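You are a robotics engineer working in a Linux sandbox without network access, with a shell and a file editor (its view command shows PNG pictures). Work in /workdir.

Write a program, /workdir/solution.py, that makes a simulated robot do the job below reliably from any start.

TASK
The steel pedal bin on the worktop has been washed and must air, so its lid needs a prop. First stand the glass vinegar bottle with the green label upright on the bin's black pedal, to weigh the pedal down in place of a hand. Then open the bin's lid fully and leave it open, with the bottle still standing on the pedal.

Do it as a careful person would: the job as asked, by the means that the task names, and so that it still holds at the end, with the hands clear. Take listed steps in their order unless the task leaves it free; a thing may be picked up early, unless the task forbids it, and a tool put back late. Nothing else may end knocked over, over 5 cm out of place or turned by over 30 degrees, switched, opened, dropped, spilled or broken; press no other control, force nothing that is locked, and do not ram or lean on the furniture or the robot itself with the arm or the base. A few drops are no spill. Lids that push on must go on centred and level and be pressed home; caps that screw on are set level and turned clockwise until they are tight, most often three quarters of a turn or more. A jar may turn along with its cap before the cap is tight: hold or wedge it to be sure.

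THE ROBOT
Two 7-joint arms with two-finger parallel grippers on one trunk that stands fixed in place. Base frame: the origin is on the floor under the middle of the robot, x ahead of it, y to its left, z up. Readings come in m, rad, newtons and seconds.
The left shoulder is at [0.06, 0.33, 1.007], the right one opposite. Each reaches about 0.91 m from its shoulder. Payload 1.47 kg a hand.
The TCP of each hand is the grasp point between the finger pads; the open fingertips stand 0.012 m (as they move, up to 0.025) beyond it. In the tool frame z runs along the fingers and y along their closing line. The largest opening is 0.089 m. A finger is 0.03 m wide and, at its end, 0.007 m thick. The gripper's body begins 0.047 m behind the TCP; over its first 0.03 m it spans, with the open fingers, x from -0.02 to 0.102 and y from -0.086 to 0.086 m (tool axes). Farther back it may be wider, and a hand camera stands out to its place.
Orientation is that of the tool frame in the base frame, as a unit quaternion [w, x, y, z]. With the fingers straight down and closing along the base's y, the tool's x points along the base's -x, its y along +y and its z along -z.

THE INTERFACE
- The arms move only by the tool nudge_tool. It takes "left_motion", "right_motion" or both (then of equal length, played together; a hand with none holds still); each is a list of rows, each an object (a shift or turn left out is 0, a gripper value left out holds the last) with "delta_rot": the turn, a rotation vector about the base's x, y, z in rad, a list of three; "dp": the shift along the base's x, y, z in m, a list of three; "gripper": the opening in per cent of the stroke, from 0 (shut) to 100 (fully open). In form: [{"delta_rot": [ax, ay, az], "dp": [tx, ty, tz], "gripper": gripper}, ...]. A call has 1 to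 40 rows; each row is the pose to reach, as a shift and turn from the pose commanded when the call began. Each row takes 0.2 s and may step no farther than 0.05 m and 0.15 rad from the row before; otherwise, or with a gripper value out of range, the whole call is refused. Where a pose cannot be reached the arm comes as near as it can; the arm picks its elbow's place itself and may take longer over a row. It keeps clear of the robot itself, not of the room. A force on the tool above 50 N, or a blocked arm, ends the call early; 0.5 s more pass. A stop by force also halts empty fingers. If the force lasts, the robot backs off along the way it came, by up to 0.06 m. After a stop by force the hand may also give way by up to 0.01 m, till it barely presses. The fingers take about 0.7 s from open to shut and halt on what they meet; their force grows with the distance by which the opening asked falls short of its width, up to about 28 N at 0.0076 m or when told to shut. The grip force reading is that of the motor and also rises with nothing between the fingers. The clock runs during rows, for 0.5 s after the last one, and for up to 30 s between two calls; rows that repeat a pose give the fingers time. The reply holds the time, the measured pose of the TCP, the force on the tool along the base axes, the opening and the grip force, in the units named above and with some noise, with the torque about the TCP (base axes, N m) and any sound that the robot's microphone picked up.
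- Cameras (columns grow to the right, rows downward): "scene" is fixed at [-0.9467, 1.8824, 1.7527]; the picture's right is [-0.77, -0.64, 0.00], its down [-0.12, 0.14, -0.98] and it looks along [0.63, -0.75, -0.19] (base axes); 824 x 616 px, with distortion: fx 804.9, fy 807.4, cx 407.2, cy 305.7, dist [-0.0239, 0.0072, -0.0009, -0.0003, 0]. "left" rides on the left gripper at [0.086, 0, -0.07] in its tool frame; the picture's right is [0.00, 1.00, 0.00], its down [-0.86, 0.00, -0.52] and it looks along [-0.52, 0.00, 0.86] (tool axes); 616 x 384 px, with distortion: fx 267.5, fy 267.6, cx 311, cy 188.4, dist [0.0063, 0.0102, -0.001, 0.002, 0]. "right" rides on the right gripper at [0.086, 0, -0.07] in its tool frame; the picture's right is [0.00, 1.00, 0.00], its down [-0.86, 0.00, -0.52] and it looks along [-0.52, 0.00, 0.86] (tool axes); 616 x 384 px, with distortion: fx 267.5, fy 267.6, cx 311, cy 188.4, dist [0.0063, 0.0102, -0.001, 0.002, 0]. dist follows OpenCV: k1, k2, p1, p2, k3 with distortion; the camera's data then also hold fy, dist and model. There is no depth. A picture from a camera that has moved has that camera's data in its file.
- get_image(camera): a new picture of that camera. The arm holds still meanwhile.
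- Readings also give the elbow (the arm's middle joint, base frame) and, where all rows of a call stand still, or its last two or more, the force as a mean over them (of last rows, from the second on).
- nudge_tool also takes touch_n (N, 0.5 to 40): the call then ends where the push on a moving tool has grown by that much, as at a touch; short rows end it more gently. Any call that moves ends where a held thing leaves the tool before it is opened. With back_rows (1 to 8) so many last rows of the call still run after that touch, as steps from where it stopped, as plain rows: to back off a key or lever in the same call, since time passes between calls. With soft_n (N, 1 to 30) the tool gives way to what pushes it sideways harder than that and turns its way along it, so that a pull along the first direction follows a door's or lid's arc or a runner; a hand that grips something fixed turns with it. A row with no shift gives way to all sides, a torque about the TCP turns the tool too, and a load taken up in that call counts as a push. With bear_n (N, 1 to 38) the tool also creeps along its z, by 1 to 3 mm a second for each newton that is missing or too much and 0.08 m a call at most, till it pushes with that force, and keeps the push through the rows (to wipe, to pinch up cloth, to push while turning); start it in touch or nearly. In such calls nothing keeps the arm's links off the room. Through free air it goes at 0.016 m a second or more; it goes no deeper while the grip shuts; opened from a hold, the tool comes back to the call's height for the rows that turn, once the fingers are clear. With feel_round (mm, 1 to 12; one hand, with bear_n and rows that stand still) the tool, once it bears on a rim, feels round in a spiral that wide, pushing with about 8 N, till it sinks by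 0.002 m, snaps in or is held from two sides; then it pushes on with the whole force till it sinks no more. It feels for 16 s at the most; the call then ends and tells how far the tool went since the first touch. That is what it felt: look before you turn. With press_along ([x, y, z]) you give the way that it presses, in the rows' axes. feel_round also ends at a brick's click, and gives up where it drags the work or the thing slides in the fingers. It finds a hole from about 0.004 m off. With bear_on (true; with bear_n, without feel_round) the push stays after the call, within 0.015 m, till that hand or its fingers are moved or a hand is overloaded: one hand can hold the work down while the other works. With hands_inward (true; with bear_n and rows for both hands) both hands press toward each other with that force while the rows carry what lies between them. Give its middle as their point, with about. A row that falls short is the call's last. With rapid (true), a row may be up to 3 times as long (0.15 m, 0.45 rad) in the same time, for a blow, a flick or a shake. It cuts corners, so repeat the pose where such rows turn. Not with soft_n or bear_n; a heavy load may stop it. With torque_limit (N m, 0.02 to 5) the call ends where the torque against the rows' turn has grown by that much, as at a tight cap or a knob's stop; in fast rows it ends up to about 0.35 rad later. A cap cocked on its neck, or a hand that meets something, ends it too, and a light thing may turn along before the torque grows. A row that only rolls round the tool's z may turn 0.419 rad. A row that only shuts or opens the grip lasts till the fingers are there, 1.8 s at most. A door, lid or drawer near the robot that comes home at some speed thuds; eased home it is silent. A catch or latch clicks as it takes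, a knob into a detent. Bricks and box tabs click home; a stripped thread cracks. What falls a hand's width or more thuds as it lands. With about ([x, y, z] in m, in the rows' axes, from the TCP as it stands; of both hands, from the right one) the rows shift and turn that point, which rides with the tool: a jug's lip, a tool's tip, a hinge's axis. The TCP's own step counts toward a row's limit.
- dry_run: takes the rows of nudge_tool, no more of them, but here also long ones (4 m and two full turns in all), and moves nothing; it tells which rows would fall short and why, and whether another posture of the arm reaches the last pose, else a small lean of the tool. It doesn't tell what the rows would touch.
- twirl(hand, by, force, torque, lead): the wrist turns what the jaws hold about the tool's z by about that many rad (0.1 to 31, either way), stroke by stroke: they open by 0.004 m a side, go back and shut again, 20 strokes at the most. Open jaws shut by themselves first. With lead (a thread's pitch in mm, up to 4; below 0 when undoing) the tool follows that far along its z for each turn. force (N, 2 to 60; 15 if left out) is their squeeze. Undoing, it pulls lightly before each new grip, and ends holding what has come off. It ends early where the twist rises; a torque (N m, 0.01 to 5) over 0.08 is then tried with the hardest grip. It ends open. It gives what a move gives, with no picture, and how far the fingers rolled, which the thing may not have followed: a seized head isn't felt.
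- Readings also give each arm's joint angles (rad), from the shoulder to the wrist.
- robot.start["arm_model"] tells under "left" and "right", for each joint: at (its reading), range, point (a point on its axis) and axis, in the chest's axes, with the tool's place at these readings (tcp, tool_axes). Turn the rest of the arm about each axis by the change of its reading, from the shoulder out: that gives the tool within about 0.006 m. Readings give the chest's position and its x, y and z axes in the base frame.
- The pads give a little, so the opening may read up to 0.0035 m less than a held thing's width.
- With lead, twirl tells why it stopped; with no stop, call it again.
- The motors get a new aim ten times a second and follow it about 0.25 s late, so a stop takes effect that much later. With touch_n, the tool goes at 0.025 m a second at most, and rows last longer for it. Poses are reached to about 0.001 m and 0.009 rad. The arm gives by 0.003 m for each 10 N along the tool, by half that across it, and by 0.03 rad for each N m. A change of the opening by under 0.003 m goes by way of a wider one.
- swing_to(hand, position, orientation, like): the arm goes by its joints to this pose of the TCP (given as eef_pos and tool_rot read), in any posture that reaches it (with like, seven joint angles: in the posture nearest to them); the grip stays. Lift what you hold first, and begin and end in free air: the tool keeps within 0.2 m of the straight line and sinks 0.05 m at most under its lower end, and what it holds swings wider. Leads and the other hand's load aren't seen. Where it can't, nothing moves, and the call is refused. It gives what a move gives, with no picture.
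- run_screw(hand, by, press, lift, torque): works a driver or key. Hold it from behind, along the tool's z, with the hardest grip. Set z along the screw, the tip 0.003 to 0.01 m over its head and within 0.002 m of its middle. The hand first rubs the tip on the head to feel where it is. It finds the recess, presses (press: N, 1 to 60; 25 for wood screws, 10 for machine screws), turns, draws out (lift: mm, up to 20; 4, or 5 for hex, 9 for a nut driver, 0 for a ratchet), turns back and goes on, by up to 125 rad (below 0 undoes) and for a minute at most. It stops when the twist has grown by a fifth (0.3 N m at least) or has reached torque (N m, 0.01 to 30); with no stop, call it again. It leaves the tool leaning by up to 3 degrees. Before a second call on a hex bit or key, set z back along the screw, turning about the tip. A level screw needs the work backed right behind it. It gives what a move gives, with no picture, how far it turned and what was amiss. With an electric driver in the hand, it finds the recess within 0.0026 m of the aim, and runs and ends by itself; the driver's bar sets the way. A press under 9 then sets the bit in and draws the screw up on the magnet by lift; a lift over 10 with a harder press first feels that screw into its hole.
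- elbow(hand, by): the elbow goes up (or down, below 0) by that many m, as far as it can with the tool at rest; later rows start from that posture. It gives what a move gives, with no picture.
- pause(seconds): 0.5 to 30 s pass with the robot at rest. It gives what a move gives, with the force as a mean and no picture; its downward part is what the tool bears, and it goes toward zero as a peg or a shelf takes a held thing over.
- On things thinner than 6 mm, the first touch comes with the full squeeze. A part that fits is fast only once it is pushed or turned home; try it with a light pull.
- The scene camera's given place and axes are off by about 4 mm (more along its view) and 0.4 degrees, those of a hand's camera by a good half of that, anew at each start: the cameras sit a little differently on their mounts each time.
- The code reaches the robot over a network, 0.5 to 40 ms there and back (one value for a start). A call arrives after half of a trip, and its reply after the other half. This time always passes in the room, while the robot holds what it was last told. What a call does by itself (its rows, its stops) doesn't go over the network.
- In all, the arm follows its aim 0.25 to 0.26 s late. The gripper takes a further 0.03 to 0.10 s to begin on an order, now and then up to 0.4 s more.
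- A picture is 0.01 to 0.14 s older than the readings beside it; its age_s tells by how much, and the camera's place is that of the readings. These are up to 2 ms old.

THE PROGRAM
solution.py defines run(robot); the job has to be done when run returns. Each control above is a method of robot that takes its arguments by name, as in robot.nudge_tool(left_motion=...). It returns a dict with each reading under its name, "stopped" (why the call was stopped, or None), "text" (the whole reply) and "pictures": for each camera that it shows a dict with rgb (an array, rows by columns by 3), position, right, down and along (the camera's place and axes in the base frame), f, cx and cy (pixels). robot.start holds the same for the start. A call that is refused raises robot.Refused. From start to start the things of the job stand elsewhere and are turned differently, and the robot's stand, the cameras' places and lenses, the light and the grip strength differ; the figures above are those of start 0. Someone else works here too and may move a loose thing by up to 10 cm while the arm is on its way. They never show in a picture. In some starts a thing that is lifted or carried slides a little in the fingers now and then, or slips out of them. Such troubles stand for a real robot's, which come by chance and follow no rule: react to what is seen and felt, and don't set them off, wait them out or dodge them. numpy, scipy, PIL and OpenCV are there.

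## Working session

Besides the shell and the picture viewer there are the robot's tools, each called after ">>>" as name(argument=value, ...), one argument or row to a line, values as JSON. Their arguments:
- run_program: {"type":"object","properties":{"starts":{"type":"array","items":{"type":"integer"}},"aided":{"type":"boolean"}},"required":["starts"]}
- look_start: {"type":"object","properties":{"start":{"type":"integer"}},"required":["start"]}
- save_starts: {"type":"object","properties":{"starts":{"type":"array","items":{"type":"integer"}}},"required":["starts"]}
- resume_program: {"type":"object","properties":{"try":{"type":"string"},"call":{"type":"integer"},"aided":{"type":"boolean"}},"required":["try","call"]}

Start 0 reads:
time_s: 0.0
left_eef_pos: [0.3269, 0.3303, 1.2296]
left_tool_rot: [0.0, 0.0, 1.0, -0.001]
left_contact_force: [0.2, -0.4, -0.4]
left_wrist_torque: [-0.02, 0.01, -0.03]
left_gripper_width: 0.0889
left_finger_force: 0.1
left_joint angles: [1.52, -0.895, -0.571, 1.693, -0.541, 2.183, -2.335]
left_elbow: [0.0777, 0.5338, 1.2249]
right_eef_pos: [0.327, -0.33, 1.2293]
right_tool_rot: [0.0, 0.0, 1.0, 0.0]
right_contact_force: [0.8, 1.3, -0.1]
right_wrist_torque: [0.02, 0.02, 0.0]
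right_gripper_width: 0.0889
right_finger_force: 0.0
right_joint angles: [1.054, -0.702, -0.497, 1.73, -0.349, 2.025, -2.639]
right_elbow: [0.0084, -0.4752, 1.2606]
chest position: [0.0, 0.0, 1.007]
chest axes: [[1.0, 0.0, 0.0], [0.0, 1.0, 0.0], [0.0, 0.0, 1.0]]
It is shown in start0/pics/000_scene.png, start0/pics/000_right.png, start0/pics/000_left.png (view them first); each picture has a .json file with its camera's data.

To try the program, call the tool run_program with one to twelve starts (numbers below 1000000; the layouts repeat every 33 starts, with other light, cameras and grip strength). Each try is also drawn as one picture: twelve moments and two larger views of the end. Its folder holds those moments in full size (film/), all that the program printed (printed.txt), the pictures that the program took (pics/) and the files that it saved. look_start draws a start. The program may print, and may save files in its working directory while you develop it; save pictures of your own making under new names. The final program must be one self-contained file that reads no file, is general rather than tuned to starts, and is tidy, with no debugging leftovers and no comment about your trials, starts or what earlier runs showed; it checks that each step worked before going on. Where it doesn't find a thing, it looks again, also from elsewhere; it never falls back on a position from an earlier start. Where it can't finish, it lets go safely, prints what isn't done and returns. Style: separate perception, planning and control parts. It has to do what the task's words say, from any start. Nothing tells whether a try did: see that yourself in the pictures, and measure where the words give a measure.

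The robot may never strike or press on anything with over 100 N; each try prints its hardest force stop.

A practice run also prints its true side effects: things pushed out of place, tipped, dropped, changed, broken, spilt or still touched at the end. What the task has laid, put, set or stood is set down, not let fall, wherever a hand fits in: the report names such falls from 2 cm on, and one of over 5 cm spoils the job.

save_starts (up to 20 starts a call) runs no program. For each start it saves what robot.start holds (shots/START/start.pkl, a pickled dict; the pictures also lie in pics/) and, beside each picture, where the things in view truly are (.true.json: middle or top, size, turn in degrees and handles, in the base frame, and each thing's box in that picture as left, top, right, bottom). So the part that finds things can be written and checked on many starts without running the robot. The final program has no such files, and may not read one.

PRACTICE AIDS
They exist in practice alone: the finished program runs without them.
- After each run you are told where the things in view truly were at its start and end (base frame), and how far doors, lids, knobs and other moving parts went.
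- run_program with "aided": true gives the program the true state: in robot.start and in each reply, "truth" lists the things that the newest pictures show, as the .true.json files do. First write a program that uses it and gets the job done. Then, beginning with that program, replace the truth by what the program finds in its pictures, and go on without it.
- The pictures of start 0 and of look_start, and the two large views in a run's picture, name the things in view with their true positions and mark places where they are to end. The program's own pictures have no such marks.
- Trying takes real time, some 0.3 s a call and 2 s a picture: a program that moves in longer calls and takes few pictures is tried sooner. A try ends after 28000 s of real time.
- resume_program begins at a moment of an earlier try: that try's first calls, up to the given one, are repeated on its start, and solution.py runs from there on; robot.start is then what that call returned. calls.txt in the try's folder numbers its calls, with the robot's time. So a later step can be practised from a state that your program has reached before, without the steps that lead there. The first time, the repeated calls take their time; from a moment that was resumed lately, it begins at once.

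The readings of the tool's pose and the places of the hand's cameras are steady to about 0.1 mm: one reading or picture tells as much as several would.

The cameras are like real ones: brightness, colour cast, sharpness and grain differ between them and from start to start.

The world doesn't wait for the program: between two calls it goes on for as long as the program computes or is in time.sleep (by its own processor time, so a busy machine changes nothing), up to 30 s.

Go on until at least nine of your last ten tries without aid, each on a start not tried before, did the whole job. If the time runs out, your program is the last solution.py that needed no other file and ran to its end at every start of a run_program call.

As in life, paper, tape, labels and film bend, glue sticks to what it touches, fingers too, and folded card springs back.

```bash
cd /workdir; ls -laR . | head -50; cat start0/pics/*.json; nproc; python3 -V
```

```text
.:
total 16
drwxr-xr-x  4 agent agent 4096 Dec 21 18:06 .
drwxr-xr-x 22 root  root  4096 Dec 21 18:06 ..
drwxr-xr-x  2 agent agent 4096 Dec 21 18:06 pics
drwxr-xr-x  3 agent agent 4096 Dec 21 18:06 start0

./pics:
total 8
drwxr-xr-x 2 agent agent 4096 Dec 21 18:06 .
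drwxr-xr-x 4 agent agent 4096 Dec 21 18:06 ..

./start0:
total 12
drwxr-xr-x 3 agent agent 4096 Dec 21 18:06 .
drwxr-xr-x 4 agent agent 4096 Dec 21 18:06 ..
drwxr-xr-x 2 agent agent 4096 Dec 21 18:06 pics

./start0/pics:
total 1096
drwxr-xr-x 2 agent agent   4096 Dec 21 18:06 .
drwxr-xr-x 3 agent agent   4096 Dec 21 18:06 ..
-rw-r--r-- 1 agent agent    271 Jan  1  1970 000_left.json
-rw-r--r-- 1 agent agent 281231 Jan  1  1970 000_left.png
-rw-r--r-- 1 agent agent    269 Jan  1  1970 000_right.json
-rw-r--r-- 1 agent agent 258119 Jan  1  1970 000_right.png
-rw-r--r-- 1 agent agent    276 Jan  1  1970 000_scene.json
-rw-r--r-- 1 agent agent 554781 Jan  1  1970 000_scene.png
{"position": [0.2414, 0.33, 1.3005], "right": [-0.0007, 1.0, -0.0012], "down": [0.8557, 0.0013, 0.5175], "along": [0.5175, -0.0007, -0.8557], "f": 267.5, "cx": 311.0, "cy": 188.4, "fy": 267.6, "dist": [0.0063, 0.0102, -0.001, 0.002, 0], "model": "radial", "age_s": 0.039}{"position": [0.2411, -0.33, 1.3003], "right": [0.0006, 1.0, -0.0012], "down": [0.856, 0.0002, 0.5169], "along": [0.5169, -0.0013, -0.856], "f": 267.5, "cx": 311.0, "cy": 188.4, "fy": 267.6, "dist": [0.0063, 0.0102, -0.001, 0.002, 0], "model": "radial", "age_s": 0.024}{"position": [-0.9467, 1.8824, 1.7527], "right": [-0.765, -0.644, 0.0], "down": [-0.1212, 0.1439, -0.9821], "along": [0.6325, -0.7513, -0.1882], "f": 804.9, "cx": 407.2, "cy": 305.7, "fy": 807.4, "dist": [-0.0239, 0.0072, -0.0009, -0.0003, 0], "model": "radial", "age_s": 0.1}2
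Python 3.13.15
```

View /workdir/start0/pics/000_scene.png

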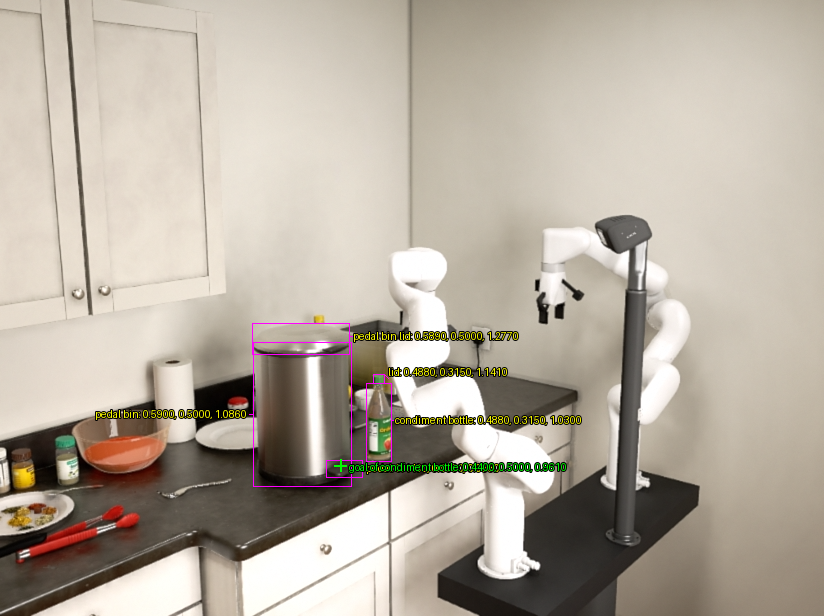

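View /workdir/start0/pics/000_right.png

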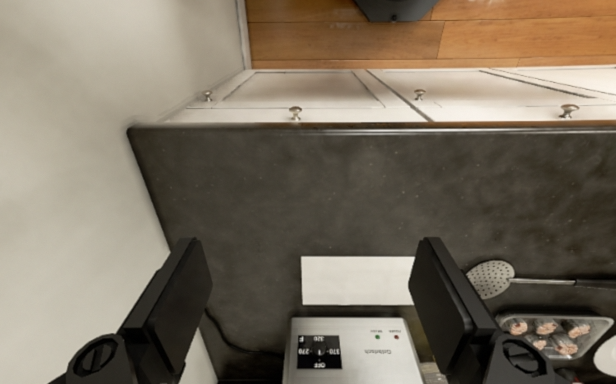

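View /workdir/start0/pics/000_left.png

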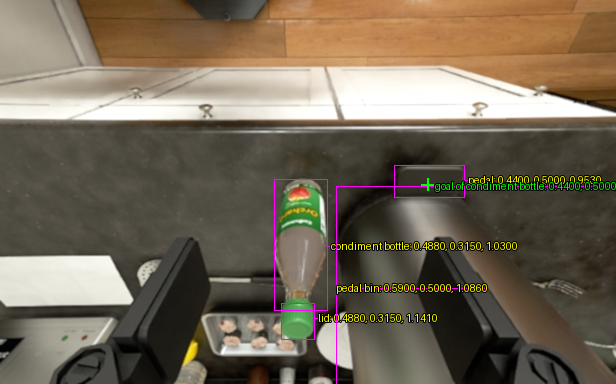

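>>> save_starts(
  starts=[0,1,2,3,4,5,6,7,8,9,10,11,12,13,14,15,16,17,18,19],
)

```text
shots/0: start.pkl, pics/000_scene.true.json, pics/000_right.true.json, pics/000_left.true.json
shots/1: start.pkl, pics/000_scene.true.json, pics/000_right.true.json, pics/000_left.true.json
shots/2: start.pkl, pics/000_scene.true.json, pics/000_right.true.json, pics/000_left.true.json
shots/3: start.pkl, pics/000_scene.true.json, pics/000_right.true.json, pics/000_left.true.json
shots/4: start.pkl, pics/000_scene.true.json, pics/000_right.true.json, pics/000_left.true.json
shots/5: start.pkl, pics/000_scene.true.json, pics/000_right.true.json, pics/000_left.true.json
shots/6: start.pkl, pics/000_scene.true.json, pics/000_right.true.json, pics/000_left.true.json
shots/7: start.pkl, pics/000_scene.true.json, pics/000_right.true.json, pics/000_left.true.json
shots/8: start.pkl, pics/000_scene.true.json, pics/000_right.true.json, pics/000_left.true.json
shots/9: start.pkl, pics/000_scene.true.json, pics/000_right.true.json, pics/000_left.true.json
shots/10: start.pkl, pics/000_scene.true.json, pics/000_right.true.json, pics/000_left.true.json
shots/11: start.pkl, pics/000_scene.true.json, pics/000_right.true.json, pics/000_left.true.json
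shots/12: start.pkl, pics/000_scene.true.json, pics/000_right.true.json, pics/000_left.true.json
shots/13: start.pkl, pics/000_scene.true.json, pics/000_right.true.json, pics/000_left.true.json
shots/14: start.pkl, pics/000_scene.true.json, pics/000_right.true.json, pics/000_left.true.json
shots/15: start.pkl, pics/000_scene.true.json, pics/000_right.true.json, pics/000_left.true.json
shots/16: start.pkl, pics/000_scene.true.json, pics/000_right.true.json, pics/000_left.true.json
shots/17: start.pkl, pics/000_scene.true.json, pics/000_right.true.json, pics/000_left.true.json
shots/18: start.pkl, pics/000_scene.true.json, pics/000_right.true.json, pics/000_left.true.json
shots/19: start.pkl, pics/000_scene.true.json, pics/000_right.true.json, pics/000_left.true.json
```

```bash
cd /workdir; ls shots/0 shots/0/pics; cat shots/0/pics/*.true.json; python3 -c "
import pickle,pprint
s=pickle.load(open('shots/0/start.pkl','rb'))
for k,v in s.items():
    if k=='pictures':
        for c,p in v.items(): print(c,{a:(b.shape if a=='rgb' else b) for a,b in p.items()})
    else: print(k,':',v)
"
```

```text
shots/0:
pics
start.pkl

shots/0/pics:
000_left.json
000_left.png
000_left.true.json
000_right.json
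000_right.png
000_right.true.json
000_scene.json
000_scene.png
000_scene.true.json
{"time_s": 0.0, "things": [{"name": "condiment bottle", "centre": [0.488, 0.315, 1.03], "size": [0.066, 0.066, 0.233], "yaw": -80.0, "tilt": 0, "foot_top_z": [0.914, 1.147], "box": [274, 179, 327, 310]}, {"name": "pedal", "centre": [0.44, 0.5, 0.953], "handles": [[0.437, 0.5, 0.958]], "moves": "turns", "axis": [0.0, -1.0, 0.0], "pivot": [0.685, 0.5, 0.95], "now": -0.0, "shut_open": [0.0, 6.0], "box": [394, 165, 464, 197]}, {"name": "pedal bin lid", "centre": [0.589, 0.5, 1.277], "handles": [[0.453, 0.5, 1.265]], "moves": "turns", "axis": [0.0, 1.0, 0.0], "pivot": [0.715, 0.5, 1.263], "now": -0.0, "shut_open": [0.0, 94.0]}, {"name": "lid", "centre": [0.488, 0.315, 1.141], "size": [0.032, 0.032, 0.018], "yaw": -80.0, "tilt": 0, "foot_top_z": [1.132, 1.15], "box": [281, 303, 314, 339]}, {"name": "pedal bin", "centre": [0.59, 0.5, 1.086], "size": [0.25, 0.25, 0.345], "yaw": -90.0, "tilt": 0, "foot_top_z": [0.914, 1.259], "box": [336, 186, 632, 394]}]}{"time_s": 0.0, "things": [{"name": "condiment bottle", "centre": [0.488, 0.315, 1.03], "size": [0.066, 0.066, 0.233], "yaw": -80.0, "tilt": 0, "foot_top_z": [0.914, 1.147]}, {"name": "pedal", "centre": [0.44, 0.5, 0.953], "handles": [[0.437, 0.5, 0.958]], "moves": "turns", "axis": [0.0, -1.0, 0.0], "pivot": [0.685, 0.5, 0.95], "now": -0.0, "shut_open": [0.0, 6.0]}, {"name": "pedal bin lid", "centre": [0.589, 0.5, 1.277], "handles": [[0.453, 0.5, 1.265]], "moves": "turns", "axis": [0.0, 1.0, 0.0], "pivot": [0.715, 0.5, 1.263], "now": -0.0, "shut_open": [0.0, 94.0]}, {"name": "lid", "centre": [0.488, 0.315, 1.141], "size": [0.032, 0.032, 0.018], "yaw": -80.0, "tilt": 0, "foot_top_z": [1.132, 1.15]}, {"name": "pedal bin", "centre": [0.59, 0.5, 1.086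], "size": [0.25, 0.25, 0.345], "yaw": -90.0, "tilt": 0, "foot_top_z": [0.914, 1.259]}]}{"time_s": 0.0, "things": [{"name": "condiment bottle", "centre": [0.488, 0.315, 1.03], "size": [0.066, 0.066, 0.233], "yaw": -80.0, "tilt": 0, "foot_top_z": [0.914, 1.147], "box": [366, 383, 391, 461]}, {"name": "pedal", "centre": [0.44, 0.5, 0.953], "handles": [[0.437, 0.5, 0.958]], "moves": "turns", "axis": [0.0, -1.0, 0.0], "pivot": [0.685, 0.5, 0.95], "now": -0.0, "shut_open": [0.0, 6.0], "box": [326, 460, 362, 477]}, {"name": "pedal bin lid", "centre": [0.589, 0.5, 1.277], "handles": [[0.453, 0.5, 1.265]], "moves": "turns", "axis": [0.0, 1.0, 0.0], "pivot": [0.715, 0.5, 1.263], "now": -0.0, "shut_open": [0.0, 94.0], "box": [252, 323, 349, 354]}, {"name": "lid", "centre": [0.488, 0.315, 1.141], "size": [0.032, 0.032, 0.018], "yaw": -80.0, "tilt": 0, "foot_top_z": [1.132, 1.15], "box": [373, 374, 384, 383]}, {"name": "pedal bin", "centre": [0.59, 0.5, 1.086], "size": [0.25, 0.25, 0.345], "yaw": -90.0, "tilt": 0, "foot_top_z": [0.914, 1.259], "box": [253, 342, 351, 486]}]}stopped : None
text : time_s: 0.0
left_eef_pos: [0.3269, 0.3303, 1.2296]
left_tool_rot: [0.0, 0.0, 1.0, -0.001]
left_contact_force: [0.2, -0.4, -0.4]
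left_wrist_torque: [-0.02, 0.01, -0.03]
left_gripper_width: 0.0889
left_finger_force: 0.1
left_joint angles: [1.52, -0.895, -0.571, 1.693, -0.541, 2.183, -2.335]
left_elbow: [0.0777, 0.5338, 1.2249]
right_eef_pos: [0.327, -0.33, 1.2293]
right_tool_rot: [0.0, 0.0, 1.0, 0.0]
right_contact_force: [0.8, 1.3, -0.1]
right_wrist_torque: [0.02, 0.02, 0.0]
right_gripper_width: 0.0889
right_finger_force: 0.0
right_joint angles: [1.054, -0.702, -0.497, 1.73, -0.349, 2.025, -2.639]
right_elbow: [0.0084, -0.4752, 1.2606]
chest position: [0.0, 0.0, 1.007]
chest axes: [[1.0, 0.0, 0.0], [0.0, 1.0, 0.0], [0.0, 0.0, 1.0]]
time_s : 0.0
left_eef_pos : [0.3269, 0.3303, 1.2296]
left_tool_rot : [0.0, 0.0, 1.0, -0.001]
left_contact_force : [0.2, -0.4, -0.4]
left_wrist_torque : [-0.02, 0.01, -0.03]
left_gripper_width : 0.0889
left_finger_force : 0.1
left_joint angles : [1.52, -0.895, -0.571, 1.693, -0.541, 2.183, -2.335]
left_elbow : [0.0777, 0.5338, 1.2249]
right_eef_pos : [0.327, -0.33, 1.2293]
right_tool_rot : [0.0, 0.0, 1.0, 0.0]
right_contact_force : [0.8, 1.3, -0.1]
right_wrist_torque : [0.02, 0.02, 0.0]
right_gripper_width : 0.0889
right_finger_force : 0.0
right_joint angles : [1.054, -0.702, -0.497, 1.73, -0.349, 2.025, -2.639]
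right_elbow : [0.0084, -0.4752, 1.2606]
chest position : [0.0, 0.0, 1.007]
chest axes : [[1.0, 0.0, 0.0], [0.0, 1.0, 0.0], [0.0, 0.0, 1.0]]
scene {'position': array([-0.9467,  1.8824,  1.7527]), 'right': array([-0.765, -0.644,  0.   ]), 'down': array([-0.1212,  0.1439, -0.9821]), 'along': array([ 0.6325, -0.7513, -0.1882]), 'f': 804.9, 'cx': 407.2, 'cy': 305.7, 'fy': 807.4, 'dist': array([-0.0239,  0.0072, -0.0009, -0.0003,  0.    ]), 'model': 'radial', 'age_s': 0.1, 'rgb': (616, 824, 3)}
right {'position': array([ 0.2411, -0.33  ,  1.3003]), 'right': array([ 6.0e-04,  1.0e+00, -1.2e-03]), 'down': array([8.560e-01, 2.000e-04, 5.169e-01]), 'along': array([ 0.5169, -0.0013, -0.856 ]), 'f': 267.5, 'cx': 311.0, 'cy': 188.4, 'fy': 267.6, 'dist': array([ 0.0063,  0.0102, -0.001 ,  0.002 ,  0.    ]), 'model': 'radial', 'age_s': 0.024, 'rgb': (384, 616, 3)}
left {'position': array([0.2414, 0.33  , 1.3005]), 'right': array([-7.0e-04,  1.0e+00, -1.2e-03]), 'down': array([0.8557, 0.0013, 0.5175]), 'along': array([ 5.175e-01, -7.000e-04, -8.557e-01]), 'f': 267.5, 'cx': 311.0, 'cy': 188.4, 'fy': 267.6, 'dist': array([ 0.0063,  0.0102, -0.001 ,  0.002 ,  0.    ]), 'model': 'radial', 'age_s': 0.039, 'rgb': (384, 616, 3)}
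arm_model : {'left': {'at': [1.51966, -0.895, -0.57002, 1.69314, -0.54053, 2.18306, -2.33508], 'range': [[-3.05433, 3.05433], [-2.02458, 2.05949], [-3.05433, 3.05433], [-0.05236, 3.15905], [-3.05433, 3.05433], [-1.65806, 3.10669], [-3.05433, 3.05433]], 'point': [[0.06, 0.33, 0.0], [0.06, 0.33, 0.0], [0.0483, 0.5583, 0.1833], [0.078, 0.5321, 0.2178], [0.2743, 0.3854, 0.4692], [0.2743, 0.3854, 0.4692], [0.327, 0.3305, 0.3723]], 'axis': [[0.0, 0.0, -1.0], [0.9987, 0.0511, 0.0], [0.0399, -0.7792, -0.6255], [0.8236, 0.3801, -0.421], [-0.5665, 0.5898, -0.5756], [0.7213, 0.6926, -0.0002], [-0.0006, 0.0009, 1.0]], 'slides': [False, False, False, False, False, False, False], 'tcp': [0.3271, 0.3303, 0.2225], 'tool_axes': [[-1.0, -0.0008, -0.0006], [-0.0008, 1.0, -0.0009], [0.0006, -0.0009, -1.0]]}, 'right': {'at': [1.05366, -0.7011, -0.49724, 1.73049, -0.34994, 2.02476, -2.63929], 'range': [[-3.05433, 3.05433], [-2.02458, 2.05949], [-3.05433, 3.05433], [-0.05236, 3.15905], [-3.05433, 3.05433], [-1.65806, 3.10669], [-3.05433, 3.05433]], 'point': [[0.06, -0.33, 0.0], [0.06, -0.33, 0.0], [-0.0334, -0.4943, 0.2239], [0.0058, -0.476, 0.2536], [0.2604, -0.3664, 0.4692], [0.2604, -0.3664, 0.4692], [0.327, -0.3299, 0.3722]], 'axis': [[0.0, 0.0, 1.0], [-0.8693, 0.4944, 0.0], [-0.3189, -0.5608, 0.7641], [-0.5839, 0.7513, 0.3077], [0.7878, 0.4327, 0.4383], [-0.4813, 0.8766, -0.0005], [0.0, -0.0006, -1.0]], 'slides': [False, False, False, False, False, False, False], 'tcp': [0.327, -0.33, 0.2224], 'tool_axes': [[-1.0, 0.0003, 0.0], [0.0003, 1.0, -0.0006], [0.0, -0.0006, -1.0]]}}
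```

>>> save_starts(
  starts=[20,21,22,23,24,25,26,27,28,29,30,31,32],
)

```text
shots/20: start.pkl, pics/000_scene.true.json, pics/000_right.true.json, pics/000_left.true.json
shots/21: start.pkl, pics/000_scene.true.json, pics/000_right.true.json, pics/000_left.true.json
shots/22: start.pkl, pics/000_scene.true.json, pics/000_right.true.json, pics/000_left.true.json
shots/23: start.pkl, pics/000_scene.true.json, pics/000_right.true.json, pics/000_left.true.json
shots/24: start.pkl, pics/000_scene.true.json, pics/000_right.true.json, pics/000_left.true.json
shots/25: start.pkl, pics/000_scene.true.json, pics/000_right.true.json, pics/000_left.true.json
shots/26: start.pkl, pics/000_scene.true.json, pics/000_right.true.json, pics/000_left.true.json
shots/27: start.pkl, pics/000_scene.true.json, pics/000_right.true.json, pics/000_left.true.json
shots/28: start.pkl, pics/000_scene.true.json, pics/000_right.true.json, pics/000_left.true.json
shots/29: start.pkl, pics/000_scene.true.json, pics/000_right.true.json, pics/000_left.true.json
shots/30: start.pkl, pics/000_scene.true.json, pics/000_right.true.json, pics/000_left.true.json
shots/31: start.pkl, pics/000_scene.true.json, pics/000_right.true.json, pics/000_left.true.json
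shots/32: start.pkl, pics/000_scene.true.json, pics/000_right.true.json, pics/000_left.true.json
```

```bash
cd /workdir; cat > summ.py <<'E'
import pickle,json,numpy as np,glob
for s in range(33):
    st=pickle.load(open(f'shots/{s}/start.pkl','rb'))
    T={}
    for c in ['scene','left','right']:
        for t in json.load(open(f'shots/{s}/pics/000_{c}.true.json'))['things']:
            T.setdefault(t['name'],t)
    b=T['condiment bottle'];p=T['pedal'];l=T['pedal bin lid'];n=T['pedal bin']
    print(s,'bot',b['centre'],b['size'],'| bin',n['centre'],n['size'],n['yaw'],n['foot_top_z'],'| ped',p['centre'],p['shut_open'],'| lid',l['handles'],l['shut_open'], [k for k in T if k not in('condiment bottle','pedal','pedal bin lid','pedal bin','lid')])
    print('    ',st['left_eef_pos'],st['right_eef_pos'],st['chest position'],st['pictures']['scene']['position'])
E
python3 summ.py
```

```text
0 bot [0.488, 0.315, 1.03] [0.066, 0.066, 0.233] | bin [0.59, 0.5, 1.086] [0.25, 0.25, 0.345] -90.0 [0.914, 1.259] | ped [0.44, 0.5, 0.953] [0.0, 6.0] | lid [[0.453, 0.5, 1.265]] [0.0, 94.0] []
     [0.3269, 0.3303, 1.2296] [0.327, -0.33, 1.2293] [0.0, 0.0, 1.007] [-0.9467  1.8824  1.7527]Traceback (most recent call last):
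  File "/workdir/summ.py", line 8, in <module>
    b=T['condiment bottle'];p=T['pedal'];l=T['pedal bin lid'];n=T['pedal bin']
                                                                ~^^^^^^^^^^^^^
KeyError: 'pedal bin'
```

```bash
cd /workdir; cat > summ.py <<'E'
import pickle,json,numpy as np,glob
for s in range(33):
    st=pickle.load(open(f'shots/{s}/start.pkl','rb'))
    T={}
    for c in ['scene','left','right']:
        for t in json.load(open(f'shots/{s}/pics/000_{c}.true.json'))['things']:
            T.setdefault(t['name'],t)
    print(s,st['left_eef_pos'],st['right_eef_pos'],st['chest position'],st['pictures']['scene']['position'])
    for k,t in T.items():
        if k=='lid': continue
        print('     ',k,{a:b for a,b in t.items() if a not in('name','box','moves','tilt','now')})
E
python3 summ.py | head -80
```

```text
0 [0.3269, 0.3303, 1.2296] [0.327, -0.33, 1.2293] [0.0, 0.0, 1.007] [-0.9467  1.8824  1.7527]
      condiment bottle {'centre': [0.488, 0.315, 1.03], 'size': [0.066, 0.066, 0.233], 'yaw': -80.0, 'foot_top_z': [0.914, 1.147]}
      pedal {'centre': [0.44, 0.5, 0.953], 'handles': [[0.437, 0.5, 0.958]], 'axis': [0.0, -1.0, 0.0], 'pivot': [0.685, 0.5, 0.95], 'shut_open': [0.0, 6.0]}
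      pedal bin lid {'centre': [0.589, 0.5, 1.277], 'handles': [[0.453, 0.5, 1.265]], 'axis': [0.0, 1.0, 0.0], 'pivot': [0.715, 0.5, 1.263], 'shut_open': [0.0, 94.0]}
      pedal bin {'centre': [0.59, 0.5, 1.086], 'size': [0.25, 0.25, 0.345], 'yaw': -90.0, 'foot_top_z': [0.914, 1.259]}
1 [0.3271, 0.3303, 1.2296] [0.0683, -0.7304, 1.2294] [0.0001, 0.0, 1.007] [ 0.328  -1.4054  2.0732]
      condiment bottle {'centre': [0.286, -1.113, 1.03], 'size': [0.066, 0.066, 0.233], 'yaw': -77.0, 'foot_top_z': [0.914, 1.147]}
      pedal {'centre': [0.29, -0.75, 0.953], 'handles': [[0.287, -0.75, 0.958]], 'axis': [0.0, -1.0, 0.0], 'pivot': [0.535, -0.75, 0.95], 'shut_open': [0.0, 6.0]}
      pedal bin lid {'centre': [0.439, -0.75, 1.277], 'handles': [[0.303, -0.75, 1.265]], 'axis': [0.0, 1.0, 0.0], 'pivot': [0.565, -0.75, 1.263], 'shut_open': [0.0, 94.0]}
      fried fish piece {'centre': [0.415, 0.296, 0.94], 'size': [0.039, 0.032, 0.033], 'yaw': -90.0, 'foot_top_z': [0.923, 0.956]}
      frying pan {'centre': [0.457, 0.202, 0.978], 'size': [0.467, 0.244, 0.117], 'yaw': -116.0, 'foot_top_z': [0.919, 1.036], 'handles': [[0.392, 0.067, 1.01]]}
2 [0.3271, 0.3304, 1.2295] [0.0683, -0.7306, 1.2294] [-0.0, -0.0, 1.0069] [-0.0505 -0.0767  1.5345]
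      condiment bottle {'centre': [0.03, -0.583, 1.03], 'size': [0.066, 0.066, 0.233], 'yaw': -93.0, 'foot_top_z': [0.914, 1.147]}
      pedal {'centre': [0.45, -0.59, 0.953], 'handles': [[0.45, -0.587, 0.958]], 'axis': [-1.0, 0.0, 0.0], 'pivot': [0.45, -0.835, 0.95], 'shut_open': [0.0, 6.0]}
      pedal bin lid {'centre': [0.45, -0.739, 1.277], 'handles': [[0.45, -0.603, 1.265]], 'axis': [1.0, 0.0, 0.0], 'pivot': [0.45, -0.865, 1.263], 'shut_open': [0.0, 94.0]}
      skimmer {'centre': [0.1, -0.84, 0.923], 'size': [0.344, 0.105, 0.019], 'yaw': 178.0, 'foot_top_z': [0.914, 0.933], 'handles': [[0.214, -0.844, 0.922]]}
      raw fish steak {'centre': [0.087, -0.978, 0.931], 'size': [0.045, 0.038, 0.026], 'yaw': -61.0, 'foot_top_z': [0.918, 0.944]}
      ramekin {'centre': [-0.05, -0.97, 0.937], 'size': [0.09, 0.088, 0.046], 'yaw': 180.0, 'foot_top_z': [0.914, 0.96]}
      fish tray {'centre': [0.15, -1.01, 0.928], 'size': [0.22, 0.16, 0.028], 'yaw': 180.0, 'foot_top_z': [0.914, 0.942]}
      pedal bin {'centre': [0.45, -0.74, 1.086], 'size': [0.25, 0.25, 0.345], 'yaw': -180.0, 'foot_top_z': [0.914, 1.259]}
3 [0.3269, 0.3299, 1.2297] [0.3269, -0.33, 1.2294] [-0.0, -0.0, 1.0072] [-0.0134  0.804   2.0479]
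      condiment bottle {'centre': [0.825, 0.21, 1.03], 'size': [0.066, 0.066, 0.233], 'yaw': 88.0, 'foot_top_z': [0.914, 1.147]}
      pedal {'centre': [0.523, 0.382, 0.953], 'handles': [[0.521, 0.38, 0.958]], 'axis': [0.71, -0.71, 0.0], 'pivot': [0.697, 0.555, 0.95], 'shut_open': [0.0, 6.0]}
      pedal bin lid {'centre': [0.629, 0.487, 1.277], 'handles': [[0.532, 0.391, 1.265]], 'axis': [-0.71, 0.71, 0.0], 'pivot': [0.718, 0.576, 1.263], 'shut_open': [0.0, 94.0]}
      pedal bin {'centre': [0.629, 0.488, 1.086], 'size': [0.25, 0.25, 0.345], 'yaw': -45.0, 'foot_top_z': [0.914, 1.259]}
4 [0.3271, 0.3299, 1.2297] [0.3271, -0.33, 1.2294] [-0.0, 0.0001, 1.007] [1.1203 0.188  2.2117]
      condiment bottle {'centre': [0.698, 0.245, 1.03], 'size': [0.066, 0.066, 0.233], 'yaw': 51.0, 'foot_top_z': [0.914, 1.147]}
      pedal {'centre': [0.382, 0.453, 0.953], 'handles': [[0.38, 0.45, 0.958]], 'axis': [0.71, -0.71, 0.0], 'pivot': [0.555, 0.626, 0.95], 'shut_open': [0.0, 6.0]}
      pedal bin lid {'centre': [0.487, 0.558, 1.277], 'handles': [[0.391, 0.462, 1.265]], 'axis': [-0.71, 0.71, 0.0], 'pivot': [0.576, 0.647, 1.263], 'shut_open': [0.0, 94.0]}
      pedal bin {'centre': [0.488, 0.559, 1.086], 'size': [0.25, 0.25, 0.345], 'yaw': -45.0, 'foot_top_z': [0.914, 1.259]}
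5 [0.3269, 0.33, 1.2296] [0.3269, -0.33, 1.2294] [0.0001, 0.0, 1.0071] [-0.1106  0.7178  2.0244]
      condiment bottle {'centre': [0.834, 0.141, 1.03], 'size': [0.066, 0.066, 0.233], 'yaw': -85.0, 'foot_top_z': [0.914, 1.147]}
      pedal {'centre': [0.523, 0.382, 0.953], 'handles': [[0.521, 0.38, 0.958]], 'axis': [0.71, -0.71, 0.0], 'pivot': [0.697, 0.555, 0.95], 'shut_open': [0.0, 6.0]}
      pedal bin lid {'centre': [0.629, 0.487, 1.277], 'handles': [[0.532, 0.391, 1.265]], 'axis': [-0.71, 0.71, 0.0], 'pivot': [0.718, 0.576, 1.263], 'shut_open': [0.0, 94.0]}
      pedal bin {'centre': [0.629, 0.488, 1.086], 'size': [0.25, 0.25, 0.345], 'yaw': -45.0, 'foot_top_z': [0.914, 1.259]}
6 [0.3271, 0.3303, 1.2294] [0.327, -0.3301, 1.2293] [-0.0001, 0.0, 1.0069] [ 1.185  -0.3036  2.1567]
      condiment bottle {'centre': [0.791, 0.507, 1.03], 'size': [0.066, 0.066, 0.233], 'yaw': -7.0, 'foot_top_z': [0.914, 1.147]}
      pedal {'centre': [0.4, 0.54, 0.953], 'handles': [[0.4, 0.537, 0.958]], 'axis': [1.0, 0.0, 0.0], 'pivot': [0.4, 0.785, 0.95], 'shut_open': [0.0, 6.0]}
      pedal bin lid {'centre': [0.4, 0.689, 1.277], 'handles': [[0.4, 0.553, 1.265]], 'axis': [-1.0, 0.0, 0.0], 'pivot': [0.4, 0.815, 1.263], 'shut_open': [0.0, 94.0]}
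      pedal bin {'centre': [0.4, 0.69, 1.086], 'size': [0.25, 0.25, 0.345], 'yaw': 0.0, 'foot_top_z': [0.914, 1.259]}
7 [0.327, 0.33, 1.2296] [0.3271, -0.3299, 1.2295] [0.0001, -0.0001, 1.007] [0.2035 0.7451 1.9148]
      condiment bottle {'centre': [0.823, -0.175, 1.03], 'size': [0.066, 0.066, 0.233], 'yaw': -95.0, 'foot_top_z': [0.914, 1.147]}
      pedal {'centre': [0.523, 0.099, 0.953], 'handles': [[0.521, 0.097, 0.958]], 'axis': [0.71, -0.71, 0.0], 'pivot': [0.697, 0.272, 0.95], 'shut_open': [0.0, 6.0]}
      pedal bin lid {'centre': [0.629, 0.204, 1.277], 'handles': [[0.532, 0.108, 1.265]], 'axis': [-0.71, 0.71, 0.0], 'pivot': [0.718, 0.293, 1.263], 'shut_open': [0.0, 94.0]}
      fork {'centre': [0.509, 0.474, 0.925], 'size': [0.195, 0.025, 0.022], 'yaw': 123.0, 'foot_top_z': [0.914, 0.936], 'handles': [[0.524, 0.451, 0.921]]}
      pedal bin {'centre': [0.629, 0.205, 1.086], 'size': [0.25, 0.25, 0.345], 'yaw': -45.0, 'foot_top_z': [0.914, 1.259]}
8 [0.3269, 0.33, 1.2297] [0.3269, -0.3299, 1.2295] [-0.0001, -0.0001, 1.007] [0.2647 0.7708 2.1949]
      condiment bottle {'centre': [0.722, 0.149, 1.03], 'size': [0.066, 0.066, 0.233], 'yaw': -152.0, 'foot_top_z': [0.914, 1.147]}
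      pedal {'centre': [0.453, 0.382, 0.953], 'handles': [[0.45, 0.38, 0.958]], 'axis': [0.71, -0.71, 0.0], 'pivot': [0.626, 0.555, 0.95], 'shut_open': [0.0, 6.0]}
      pedal bin lid {'centre': [0.558, 0.487, 1.277], 'handles': [[0.462, 0.391, 1.265]], 'axis': [-0.71, 0.71, 0.0], 'pivot': [0.647, 0.576, 1.263], 'shut_open': [0.0, 94.0]}
      pedal bin {'centre': [0.559, 0.488, 1.086], 'size': [0.25, 0.25, 0.345], 'yaw': -45.0, 'foot_top_z': [0.914, 1.259]}
9 [0.327, 0.3301, 1.2296] [0.3269, -0.3299, 1.2295] [0.0, 0.0001, 1.007] [1.3297 0.3703 2.0777]
      condiment bottle {'centre': [0.653, 0.446, 1.03], 'size': [0.066, 0.066, 0.233], 'yaw': -159.0, 'foot_top_z': [0.914, 1.147]}
      pedal {'centre': [0.453, 0.523, 0.953], 'handles': [[0.45, 0.521, 0.958]], 'axis': [0.71, -0.71, 0.0], 'pivot': [0.626, 0.697, 0.95], 'shut_open': [0.0, 6.0]}
      pedal bin lid {'centre': [0.558, 0.629, 1.277], 'handles': [[0.462, 0.532, 1.265]], 'axis': [-0.71, 0.71, 0.0], 'pivot': [0.647, 0.718, 1.263], 'shut_open': [0.0, 94.0]}
      pedal bin {'centre': [0.559, 0.629, 1.086], 'size': [0.25, 0.25, 0.345], 'yaw': -45.0, 'foot_top_z': [0.914, 1.259]}
10 [0.3268, 0.33, 1.2297] [0.327, -0.3301, 1.2295] [0.0002, -0.0, 1.0069] [-0.2954 -0.6904  2.1637]
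      condiment bottle {'centre': [0.274, -0.812, 1.03], 'size': [0.066, 0.066, 0.233], 'yaw': 48.0, 'foot_top_z': [0.914, 1.147]}
      pedal {'centre': [0.453, -0.453, 0.953], 'handles': [[0.45, -0.45, 0.958]], 'axis': [-0.71, -0.71, 0.0], 'pivot': [0.626, -0.626, 0.95], 'shut_open': [0.0, 6.0]}
      pedal bin lid {'centre': [0.558, -0.558, 1.277], 'handles': [[0.462, -0.462, 1.265]], 'axis': [0.71, 0.71, 0.0], 'pivot': [0.647, -0.647, 1.263], 'shut_open': [0.0, 94.0]}
      pedal bin {'centre': [0.559, -0.559, 1.086], 'size': [0.25, 0.25, 0.345], 'yaw': -135.0, 'foot_top_z': [0.914, 1.259]}
11 [0.066, 0.6235, 1.3295] [0.327, -0.33, 1.2294] [-0.0002, 0.0, 1.0071] [1.0215 0.1935 2.2269]
      condiment bottle {'centre': [0.259, 0.811, 1.03], 'size': [0.066, 0.066, 0.233], 'yaw': 13.0, 'foot_top_z': [0.914, 1.147]}
      pedal {'centre': [0.05, 0.69, 0.953], 'handles': [[0.05, 0.687, 0.958]], 'axis': [1.0, 0.0, 0.0], 'pivot': [0.05, 0.935, 0.95], 'shut_open': [0.0, 6.0]}
      pedal bin lid {'centre': [0.05, 0.839, 1.277], 'handles': [[0.05, 0.703, 1.265]], 'axis': [-1.0, 0.0, 0.0], 'pivot': [0.05, 0.965, 1.263], 'shut_open': [0.0, 94.0]}
      pedal bin {'centre': [0.05, 0.84, 1.086], 'size': [0.25, 0.25, 0.345], 'yaw': 0.0, 'foot_top_z': [0.914, 1.259]}
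12 [0.327, 0.3305, 1.2296] [0.3269, -0.3299, 1.2295] [0.0001, 0.0003, 1.007] [ 0.1769 -0.8162  2.198 ]
      condiment bottle {'centre': [0.526, -0.746, 1.03], 'size': [0.066, 0.066, 0.233], 'yaw': 64.0, 'foot_top_z': [0.914, 1.147]}
      pedal {'centre': [0.44, -0.3, 0.953], 'handles': [[0.437, -0.3, 0.958]], 'axis': [0.0, -1.0, 0.0], 'pivot': [0.685, -0.3, 0.95], 'shut_open': [0.0, 6.0]}
      pedal bin lid {'centre': [0.589, -0.3, 1.277], 'handles': [[0.453, -0.3, 1.265]], 'axis': [0.0, 1.0, 0.0], 'pivot': [0.715, -0.3, 1.263], 'shut_open': [0.0, 94.0]}
      pedal bin {'centre': [0.59, -0.3, 1.086], 'size': [0.25, 0.25, 0.345], 'yaw': -90.0, 'foot_top_z': [0.914, 1.259]}
13 [0.3271, 0.3299, 1.2297] [0.3268, -0.33, 1.2293] [-0.0001, -0.0003, 1.0071] [-0.0219 -0.0489  1.5434]
      condiment bottle {'centre': [0.384, -0.672, 1.03], 'size': [0.066, 0.066, 0.233], 'yaw': -132.0, 'foot_top_z': [0.914, 1.147]}
      pedal {'centre': [0.523, -0.382, 0.953], 'handles': [[0.521, -0.38, 0.958]], 'axis': [-0.71, -0.71, 0.0], 'pivot': [0.697, -0.555, 0.95], 'shut_open': [0.0, 6.0]}
      pedal bin lid {'centre': [0.629, -0.487, 1.277], 'handles': [[0.532, -0.391, 1.265]], 'axis': [0.71, 0.71, 0.0], 'pivot': [0.718, -0.576, 1.263], 'shut_open': [0.0, 94.0]}
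      pedal bin {'centre': [0.629, -0.488, 1.086], 'size': [0.25, 0.25, 0.345], 'yaw': -135.0, 'foot_top_z': [0.914, 1.259]}
14 [0.3268, 0.3302, 1.2296] [0.3272, -0.3301, 1.2296] [-0.0002, -0.0001, 1.0069] [0.1386 0.9257 1.973 ]
      condiment bottle {'centre': [0.8, 0.086, 1.03], 'size': [0.066, 0.066, 0.233], 'yaw': -124.0, 'foot_top_z': [0.914, 1.147]}
      pedal {'centre': [0.453, 0.382, 0.953], 'handles': [[0.45, 0.38, 0.958]], 'axis': [0.71, -0.71, 0.0], 'pivot': [0.626, 0.555, 0.95], 'shut_open': [0.0, 6.0]}
      pedal bin lid {'centre': [0.558, 0.487, 1.277], 'handles': [[0.462, 0.391, 1.265]], 'axis': [-0.71, 0.71, 0.0], 'pivot': [0.647, 0.576, 1.263], 'shut_open': [0.0, 94.0]}
```

```bash
cd /workdir; cat > summ.py <<'E'
import pickle,json,numpy as np,glob
for s in range(33):
    st=pickle.load(open(f'shots/{s}/start.pkl','rb'))
    T={}
    for c in ['scene','left','right']:
        for t in json.load(open(f'shots/{s}/pics/000_{c}.true.json'))['things']:
            T.setdefault(t['name'],t)
    b=T['condiment bottle'];p=T['pedal'];l=T['pedal bin lid']
    d=np.array(p['pivot'])-np.array(p['centre']);a=np.degrees(np.arctan2(d[1],d[0]))
    bc=np.array(l['pivot'][:2])-.125*d[:2]/np.linalg.norm(d[:2])
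    print(s,'L',np.round(st['left_eef_pos'],2),'R',np.round(st['right_eef_pos'],2),'cam',np.round(st['pictures']['scene']['position'],2),'bot',b['centre'][:2],'ped',p['centre'],'dir',round(a),'bin',np.round(bc,2), 'bot-bin %.2f'%np.linalg.norm(bc-b['centre'][:2]))
E
python3 summ.py
python3 -c "
from PIL import Image,ImageDraw
for k in range(4):
    W=Image.new('RGB',(3*660,3*493))
    for i in range(9):
        s=k*9+i
        if s>32: break
        im=Image.open(f'shots/{s}/pics/000_scene.png').resize((660,493));ImageDraw.Draw(im).text((5,5),str(s),fill=(255,0,0),font_size=24)
        W.paste(im,(i%3*660,i//3*493))
    W.save(f'pics/sheet{k}.png')
"
```

```text
0 L [0.33 0.33 1.23] R [ 0.33 -0.33  1.23] cam [-0.95  1.88  1.75] bot [0.488, 0.315] ped [0.44, 0.5, 0.953] dir 0 bin [0.59 0.5 ] bot-bin 0.21
1 L [0.33 0.33 1.23] R [ 0.07 -0.73  1.23] cam [ 0.33 -1.41  2.07] bot [0.286, -1.113] ped [0.29, -0.75, 0.953] dir 0 bin [ 0.44 -0.75] bot-bin 0.39
2 L [0.33 0.33 1.23] R [ 0.07 -0.73  1.23] cam [-0.05 -0.08  1.53] bot [0.03, -0.583] ped [0.45, -0.59, 0.953] dir -90 bin [ 0.45 -0.74] bot-bin 0.45
3 L [0.33 0.33 1.23] R [ 0.33 -0.33  1.23] cam [-0.01  0.8   2.05] bot [0.825, 0.21] ped [0.523, 0.382, 0.953] dir 45 bin [0.63 0.49] bot-bin 0.34
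4 L [0.33 0.33 1.23] R [ 0.33 -0.33  1.23] cam [1.12 0.19 2.21] bot [0.698, 0.245] ped [0.382, 0.453, 0.953] dir 45 bin [0.49 0.56] bot-bin 0.38
5 L [0.33 0.33 1.23] R [ 0.33 -0.33  1.23] cam [-0.11  0.72  2.02] bot [0.834, 0.141] ped [0.523, 0.382, 0.953] dir 45 bin [0.63 0.49] bot-bin 0.40
6 L [0.33 0.33 1.23] R [ 0.33 -0.33  1.23] cam [ 1.18 -0.3   2.16] bot [0.791, 0.507] ped [0.4, 0.54, 0.953] dir 90 bin [0.4  0.69] bot-bin 0.43
7 L [0.33 0.33 1.23] R [ 0.33 -0.33  1.23] cam [0.2  0.75 1.91] bot [0.823, -0.175] ped [0.523, 0.099, 0.953] dir 45 bin [0.63 0.2 ] bot-bin 0.43
8 L [0.33 0.33 1.23] R [ 0.33 -0.33  1.23] cam [0.26 0.77 2.19] bot [0.722, 0.149] ped [0.453, 0.382, 0.953] dir 45 bin [0.56 0.49] bot-bin 0.38
9 L [0.33 0.33 1.23] R [ 0.33 -0.33  1.23] cam [1.33 0.37 2.08] bot [0.653, 0.446] ped [0.453, 0.523, 0.953] dir 45 bin [0.56 0.63] bot-bin 0.21
10 L [0.33 0.33 1.23] R [ 0.33 -0.33  1.23] cam [-0.3  -0.69  2.16] bot [0.274, -0.812] ped [0.453, -0.453, 0.953] dir -45 bin [ 0.56 -0.56] bot-bin 0.38
11 L [0.07 0.62 1.33] R [ 0.33 -0.33  1.23] cam [1.02 0.19 2.23] bot [0.259, 0.811] ped [0.05, 0.69, 0.953] dir 90 bin [0.05 0.84] bot-bin 0.21
12 L [0.33 0.33 1.23] R [ 0.33 -0.33  1.23] cam [ 0.18 -0.82  2.2 ] bot [0.526, -0.746] ped [0.44, -0.3, 0.953] dir 0 bin [ 0.59 -0.3 ] bot-bin 0.45
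13 L [0.33 0.33 1.23] R [ 0.33 -0.33  1.23] cam [-0.02 -0.05  1.54] bot [0.384, -0.672] ped [0.523, -0.382, 0.953] dir -45 bin [ 0.63 -0.49] bot-bin 0.31
14 L [0.33 0.33 1.23] R [ 0.33 -0.33  1.23] cam [0.14 0.93 1.97] bot [0.8, 0.086] ped [0.453, 0.382, 0.953] dir 45 bin [0.56 0.49] bot-bin 0.47
15 L [0.33 0.33 1.23] R [ 0.33 -0.33  1.23] cam [0.19 0.79 2.21] bot [0.748, 0.303] ped [0.453, 0.453, 0.953] dir 45 bin [0.56 0.56] bot-bin 0.32
16 L [0.33 0.33 1.23] R [ 0.33 -0.33  1.23] cam [ 0.06 -0.76  2.18] bot [0.399, -0.614] ped [0.453, -0.382, 0.953] dir -45 bin [ 0.56 -0.49] bot-bin 0.20
17 L [0.33 0.33 1.23] R [ 0.33 -0.33  1.23] cam [-0.08  0.6   2.26] bot [0.637, 0.452] ped [0.382, 0.523, 0.953] dir 45 bin [0.49 0.63] bot-bin 0.23
18 L [0.33 0.33 1.23] R [ 0.33 -0.33  1.23] cam [0.12 0.67 2.23] bot [0.848, 0.228] ped [0.523, 0.382, 0.953] dir 45 bin [0.63 0.49] bot-bin 0.34
19 L [0.33 0.33 1.23] R [ 0.33 -0.33  1.23] cam [ 0.98 -0.32  2.18] bot [0.655, 0.269] ped [0.453, 0.382, 0.953] dir 45 bin [0.56 0.49] bot-bin 0.24
20 L [0.33 0.33 1.23] R [ 0.33 -0.33  1.23] cam [0.05 1.06 1.94] bot [0.815, 0.344] ped [0.453, 0.523, 0.953] dir 45 bin [0.56 0.63] bot-bin 0.38
21 L [0.33 0.33 1.23] R [ 0.33 -0.33  1.23] cam [-0.1   0.7   2.06] bot [0.848, 0.202] ped [0.523, 0.382, 0.953] dir 45 bin [0.63 0.49] bot-bin 0.36
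22 L [0.19 0.71 1.23] R [ 0.33 -0.33  1.23] cam [ 0.4  -0.71  1.78] bot [0.596, 0.48] ped [0.382, 0.523, 0.953] dir 45 bin [0.49 0.63] bot-bin 0.18
23 L [0.33 0.33 1.23] R [ 0.33 -0.33  1.23] cam [-0.81  0.71  2.1 ] bot [0.357, 0.19] ped [0.24, 0.6, 0.953] dir 0 bin [0.39 0.6 ] bot-bin 0.41
24 L [0.33 0.33 1.23] R [ 0.33 -0.33  1.23] cam [-0.68 -0.06  2.09] bot [0.438, 0.669] ped [0.05, 0.69, 0.953] dir 90 bin [0.05 0.84] bot-bin 0.42
25 L [0.33 0.33 1.23] R [ 0.33 -0.33  1.23] cam [ 0.45 -0.78  1.97] bot [0.809, -0.129] ped [0.488, 0.064, 0.953] dir 45 bin [0.59 0.17] bot-bin 0.37
26 L [0.33 0.33 1.23] R [ 0.33 -0.33  1.23] cam [1.03 0.09 2.1 ] bot [0.194, -0.677] ped [0.523, -0.382, 0.953] dir -45 bin [ 0.63 -0.49] bot-bin 0.47
27 L [0.33 0.33 1.23] R [ 0.33 -0.33  1.23] cam [0.62 0.33 2.21] bot [0.31, -0.763] ped [0.382, -0.523, 0.953] dir -45 bin [ 0.49 -0.63] bot-bin 0.22
28 L [0.33 0.33 1.23] R [ 0.33 -0.33  1.23] cam [-0.59  0.12  2.29] bot [0.269, 0.745] ped [0.0, 0.64, 0.953] dir 90 bin [0.   0.79] bot-bin 0.27
29 L [0.33 0.33 1.23] R [ 0.33 -0.33  1.23] cam [-0.01  1.18  2.26] bot [0.68, 0.257] ped [0.453, 0.453, 0.953] dir 45 bin [0.56 0.56] bot-bin 0.33
30 L [0.33 0.33 1.23] R [ 0.33 -0.33  1.23] cam [ 0.75 -0.17  2.31] bot [0.825, -0.152] ped [0.523, 0.099, 0.953] dir 45 bin [0.63 0.2 ] bot-bin 0.41
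31 L [0.33 0.33 1.23] R [ 0.33 -0.33  1.23] cam [0.4  0.92 2.14] bot [0.524, 0.243] ped [0.44, 0.6, 0.953] dir 0 bin [0.59 0.6 ] bot-bin 0.36
32 L [0.33 0.33 1.23] R [ 0.33 -0.33  1.23] cam [-0.04 -0.06  1.54] bot [0.363, -0.67] ped [0.453, -0.453, 0.953] dir -45 bin [ 0.56 -0.56] bot-bin 0.23
```

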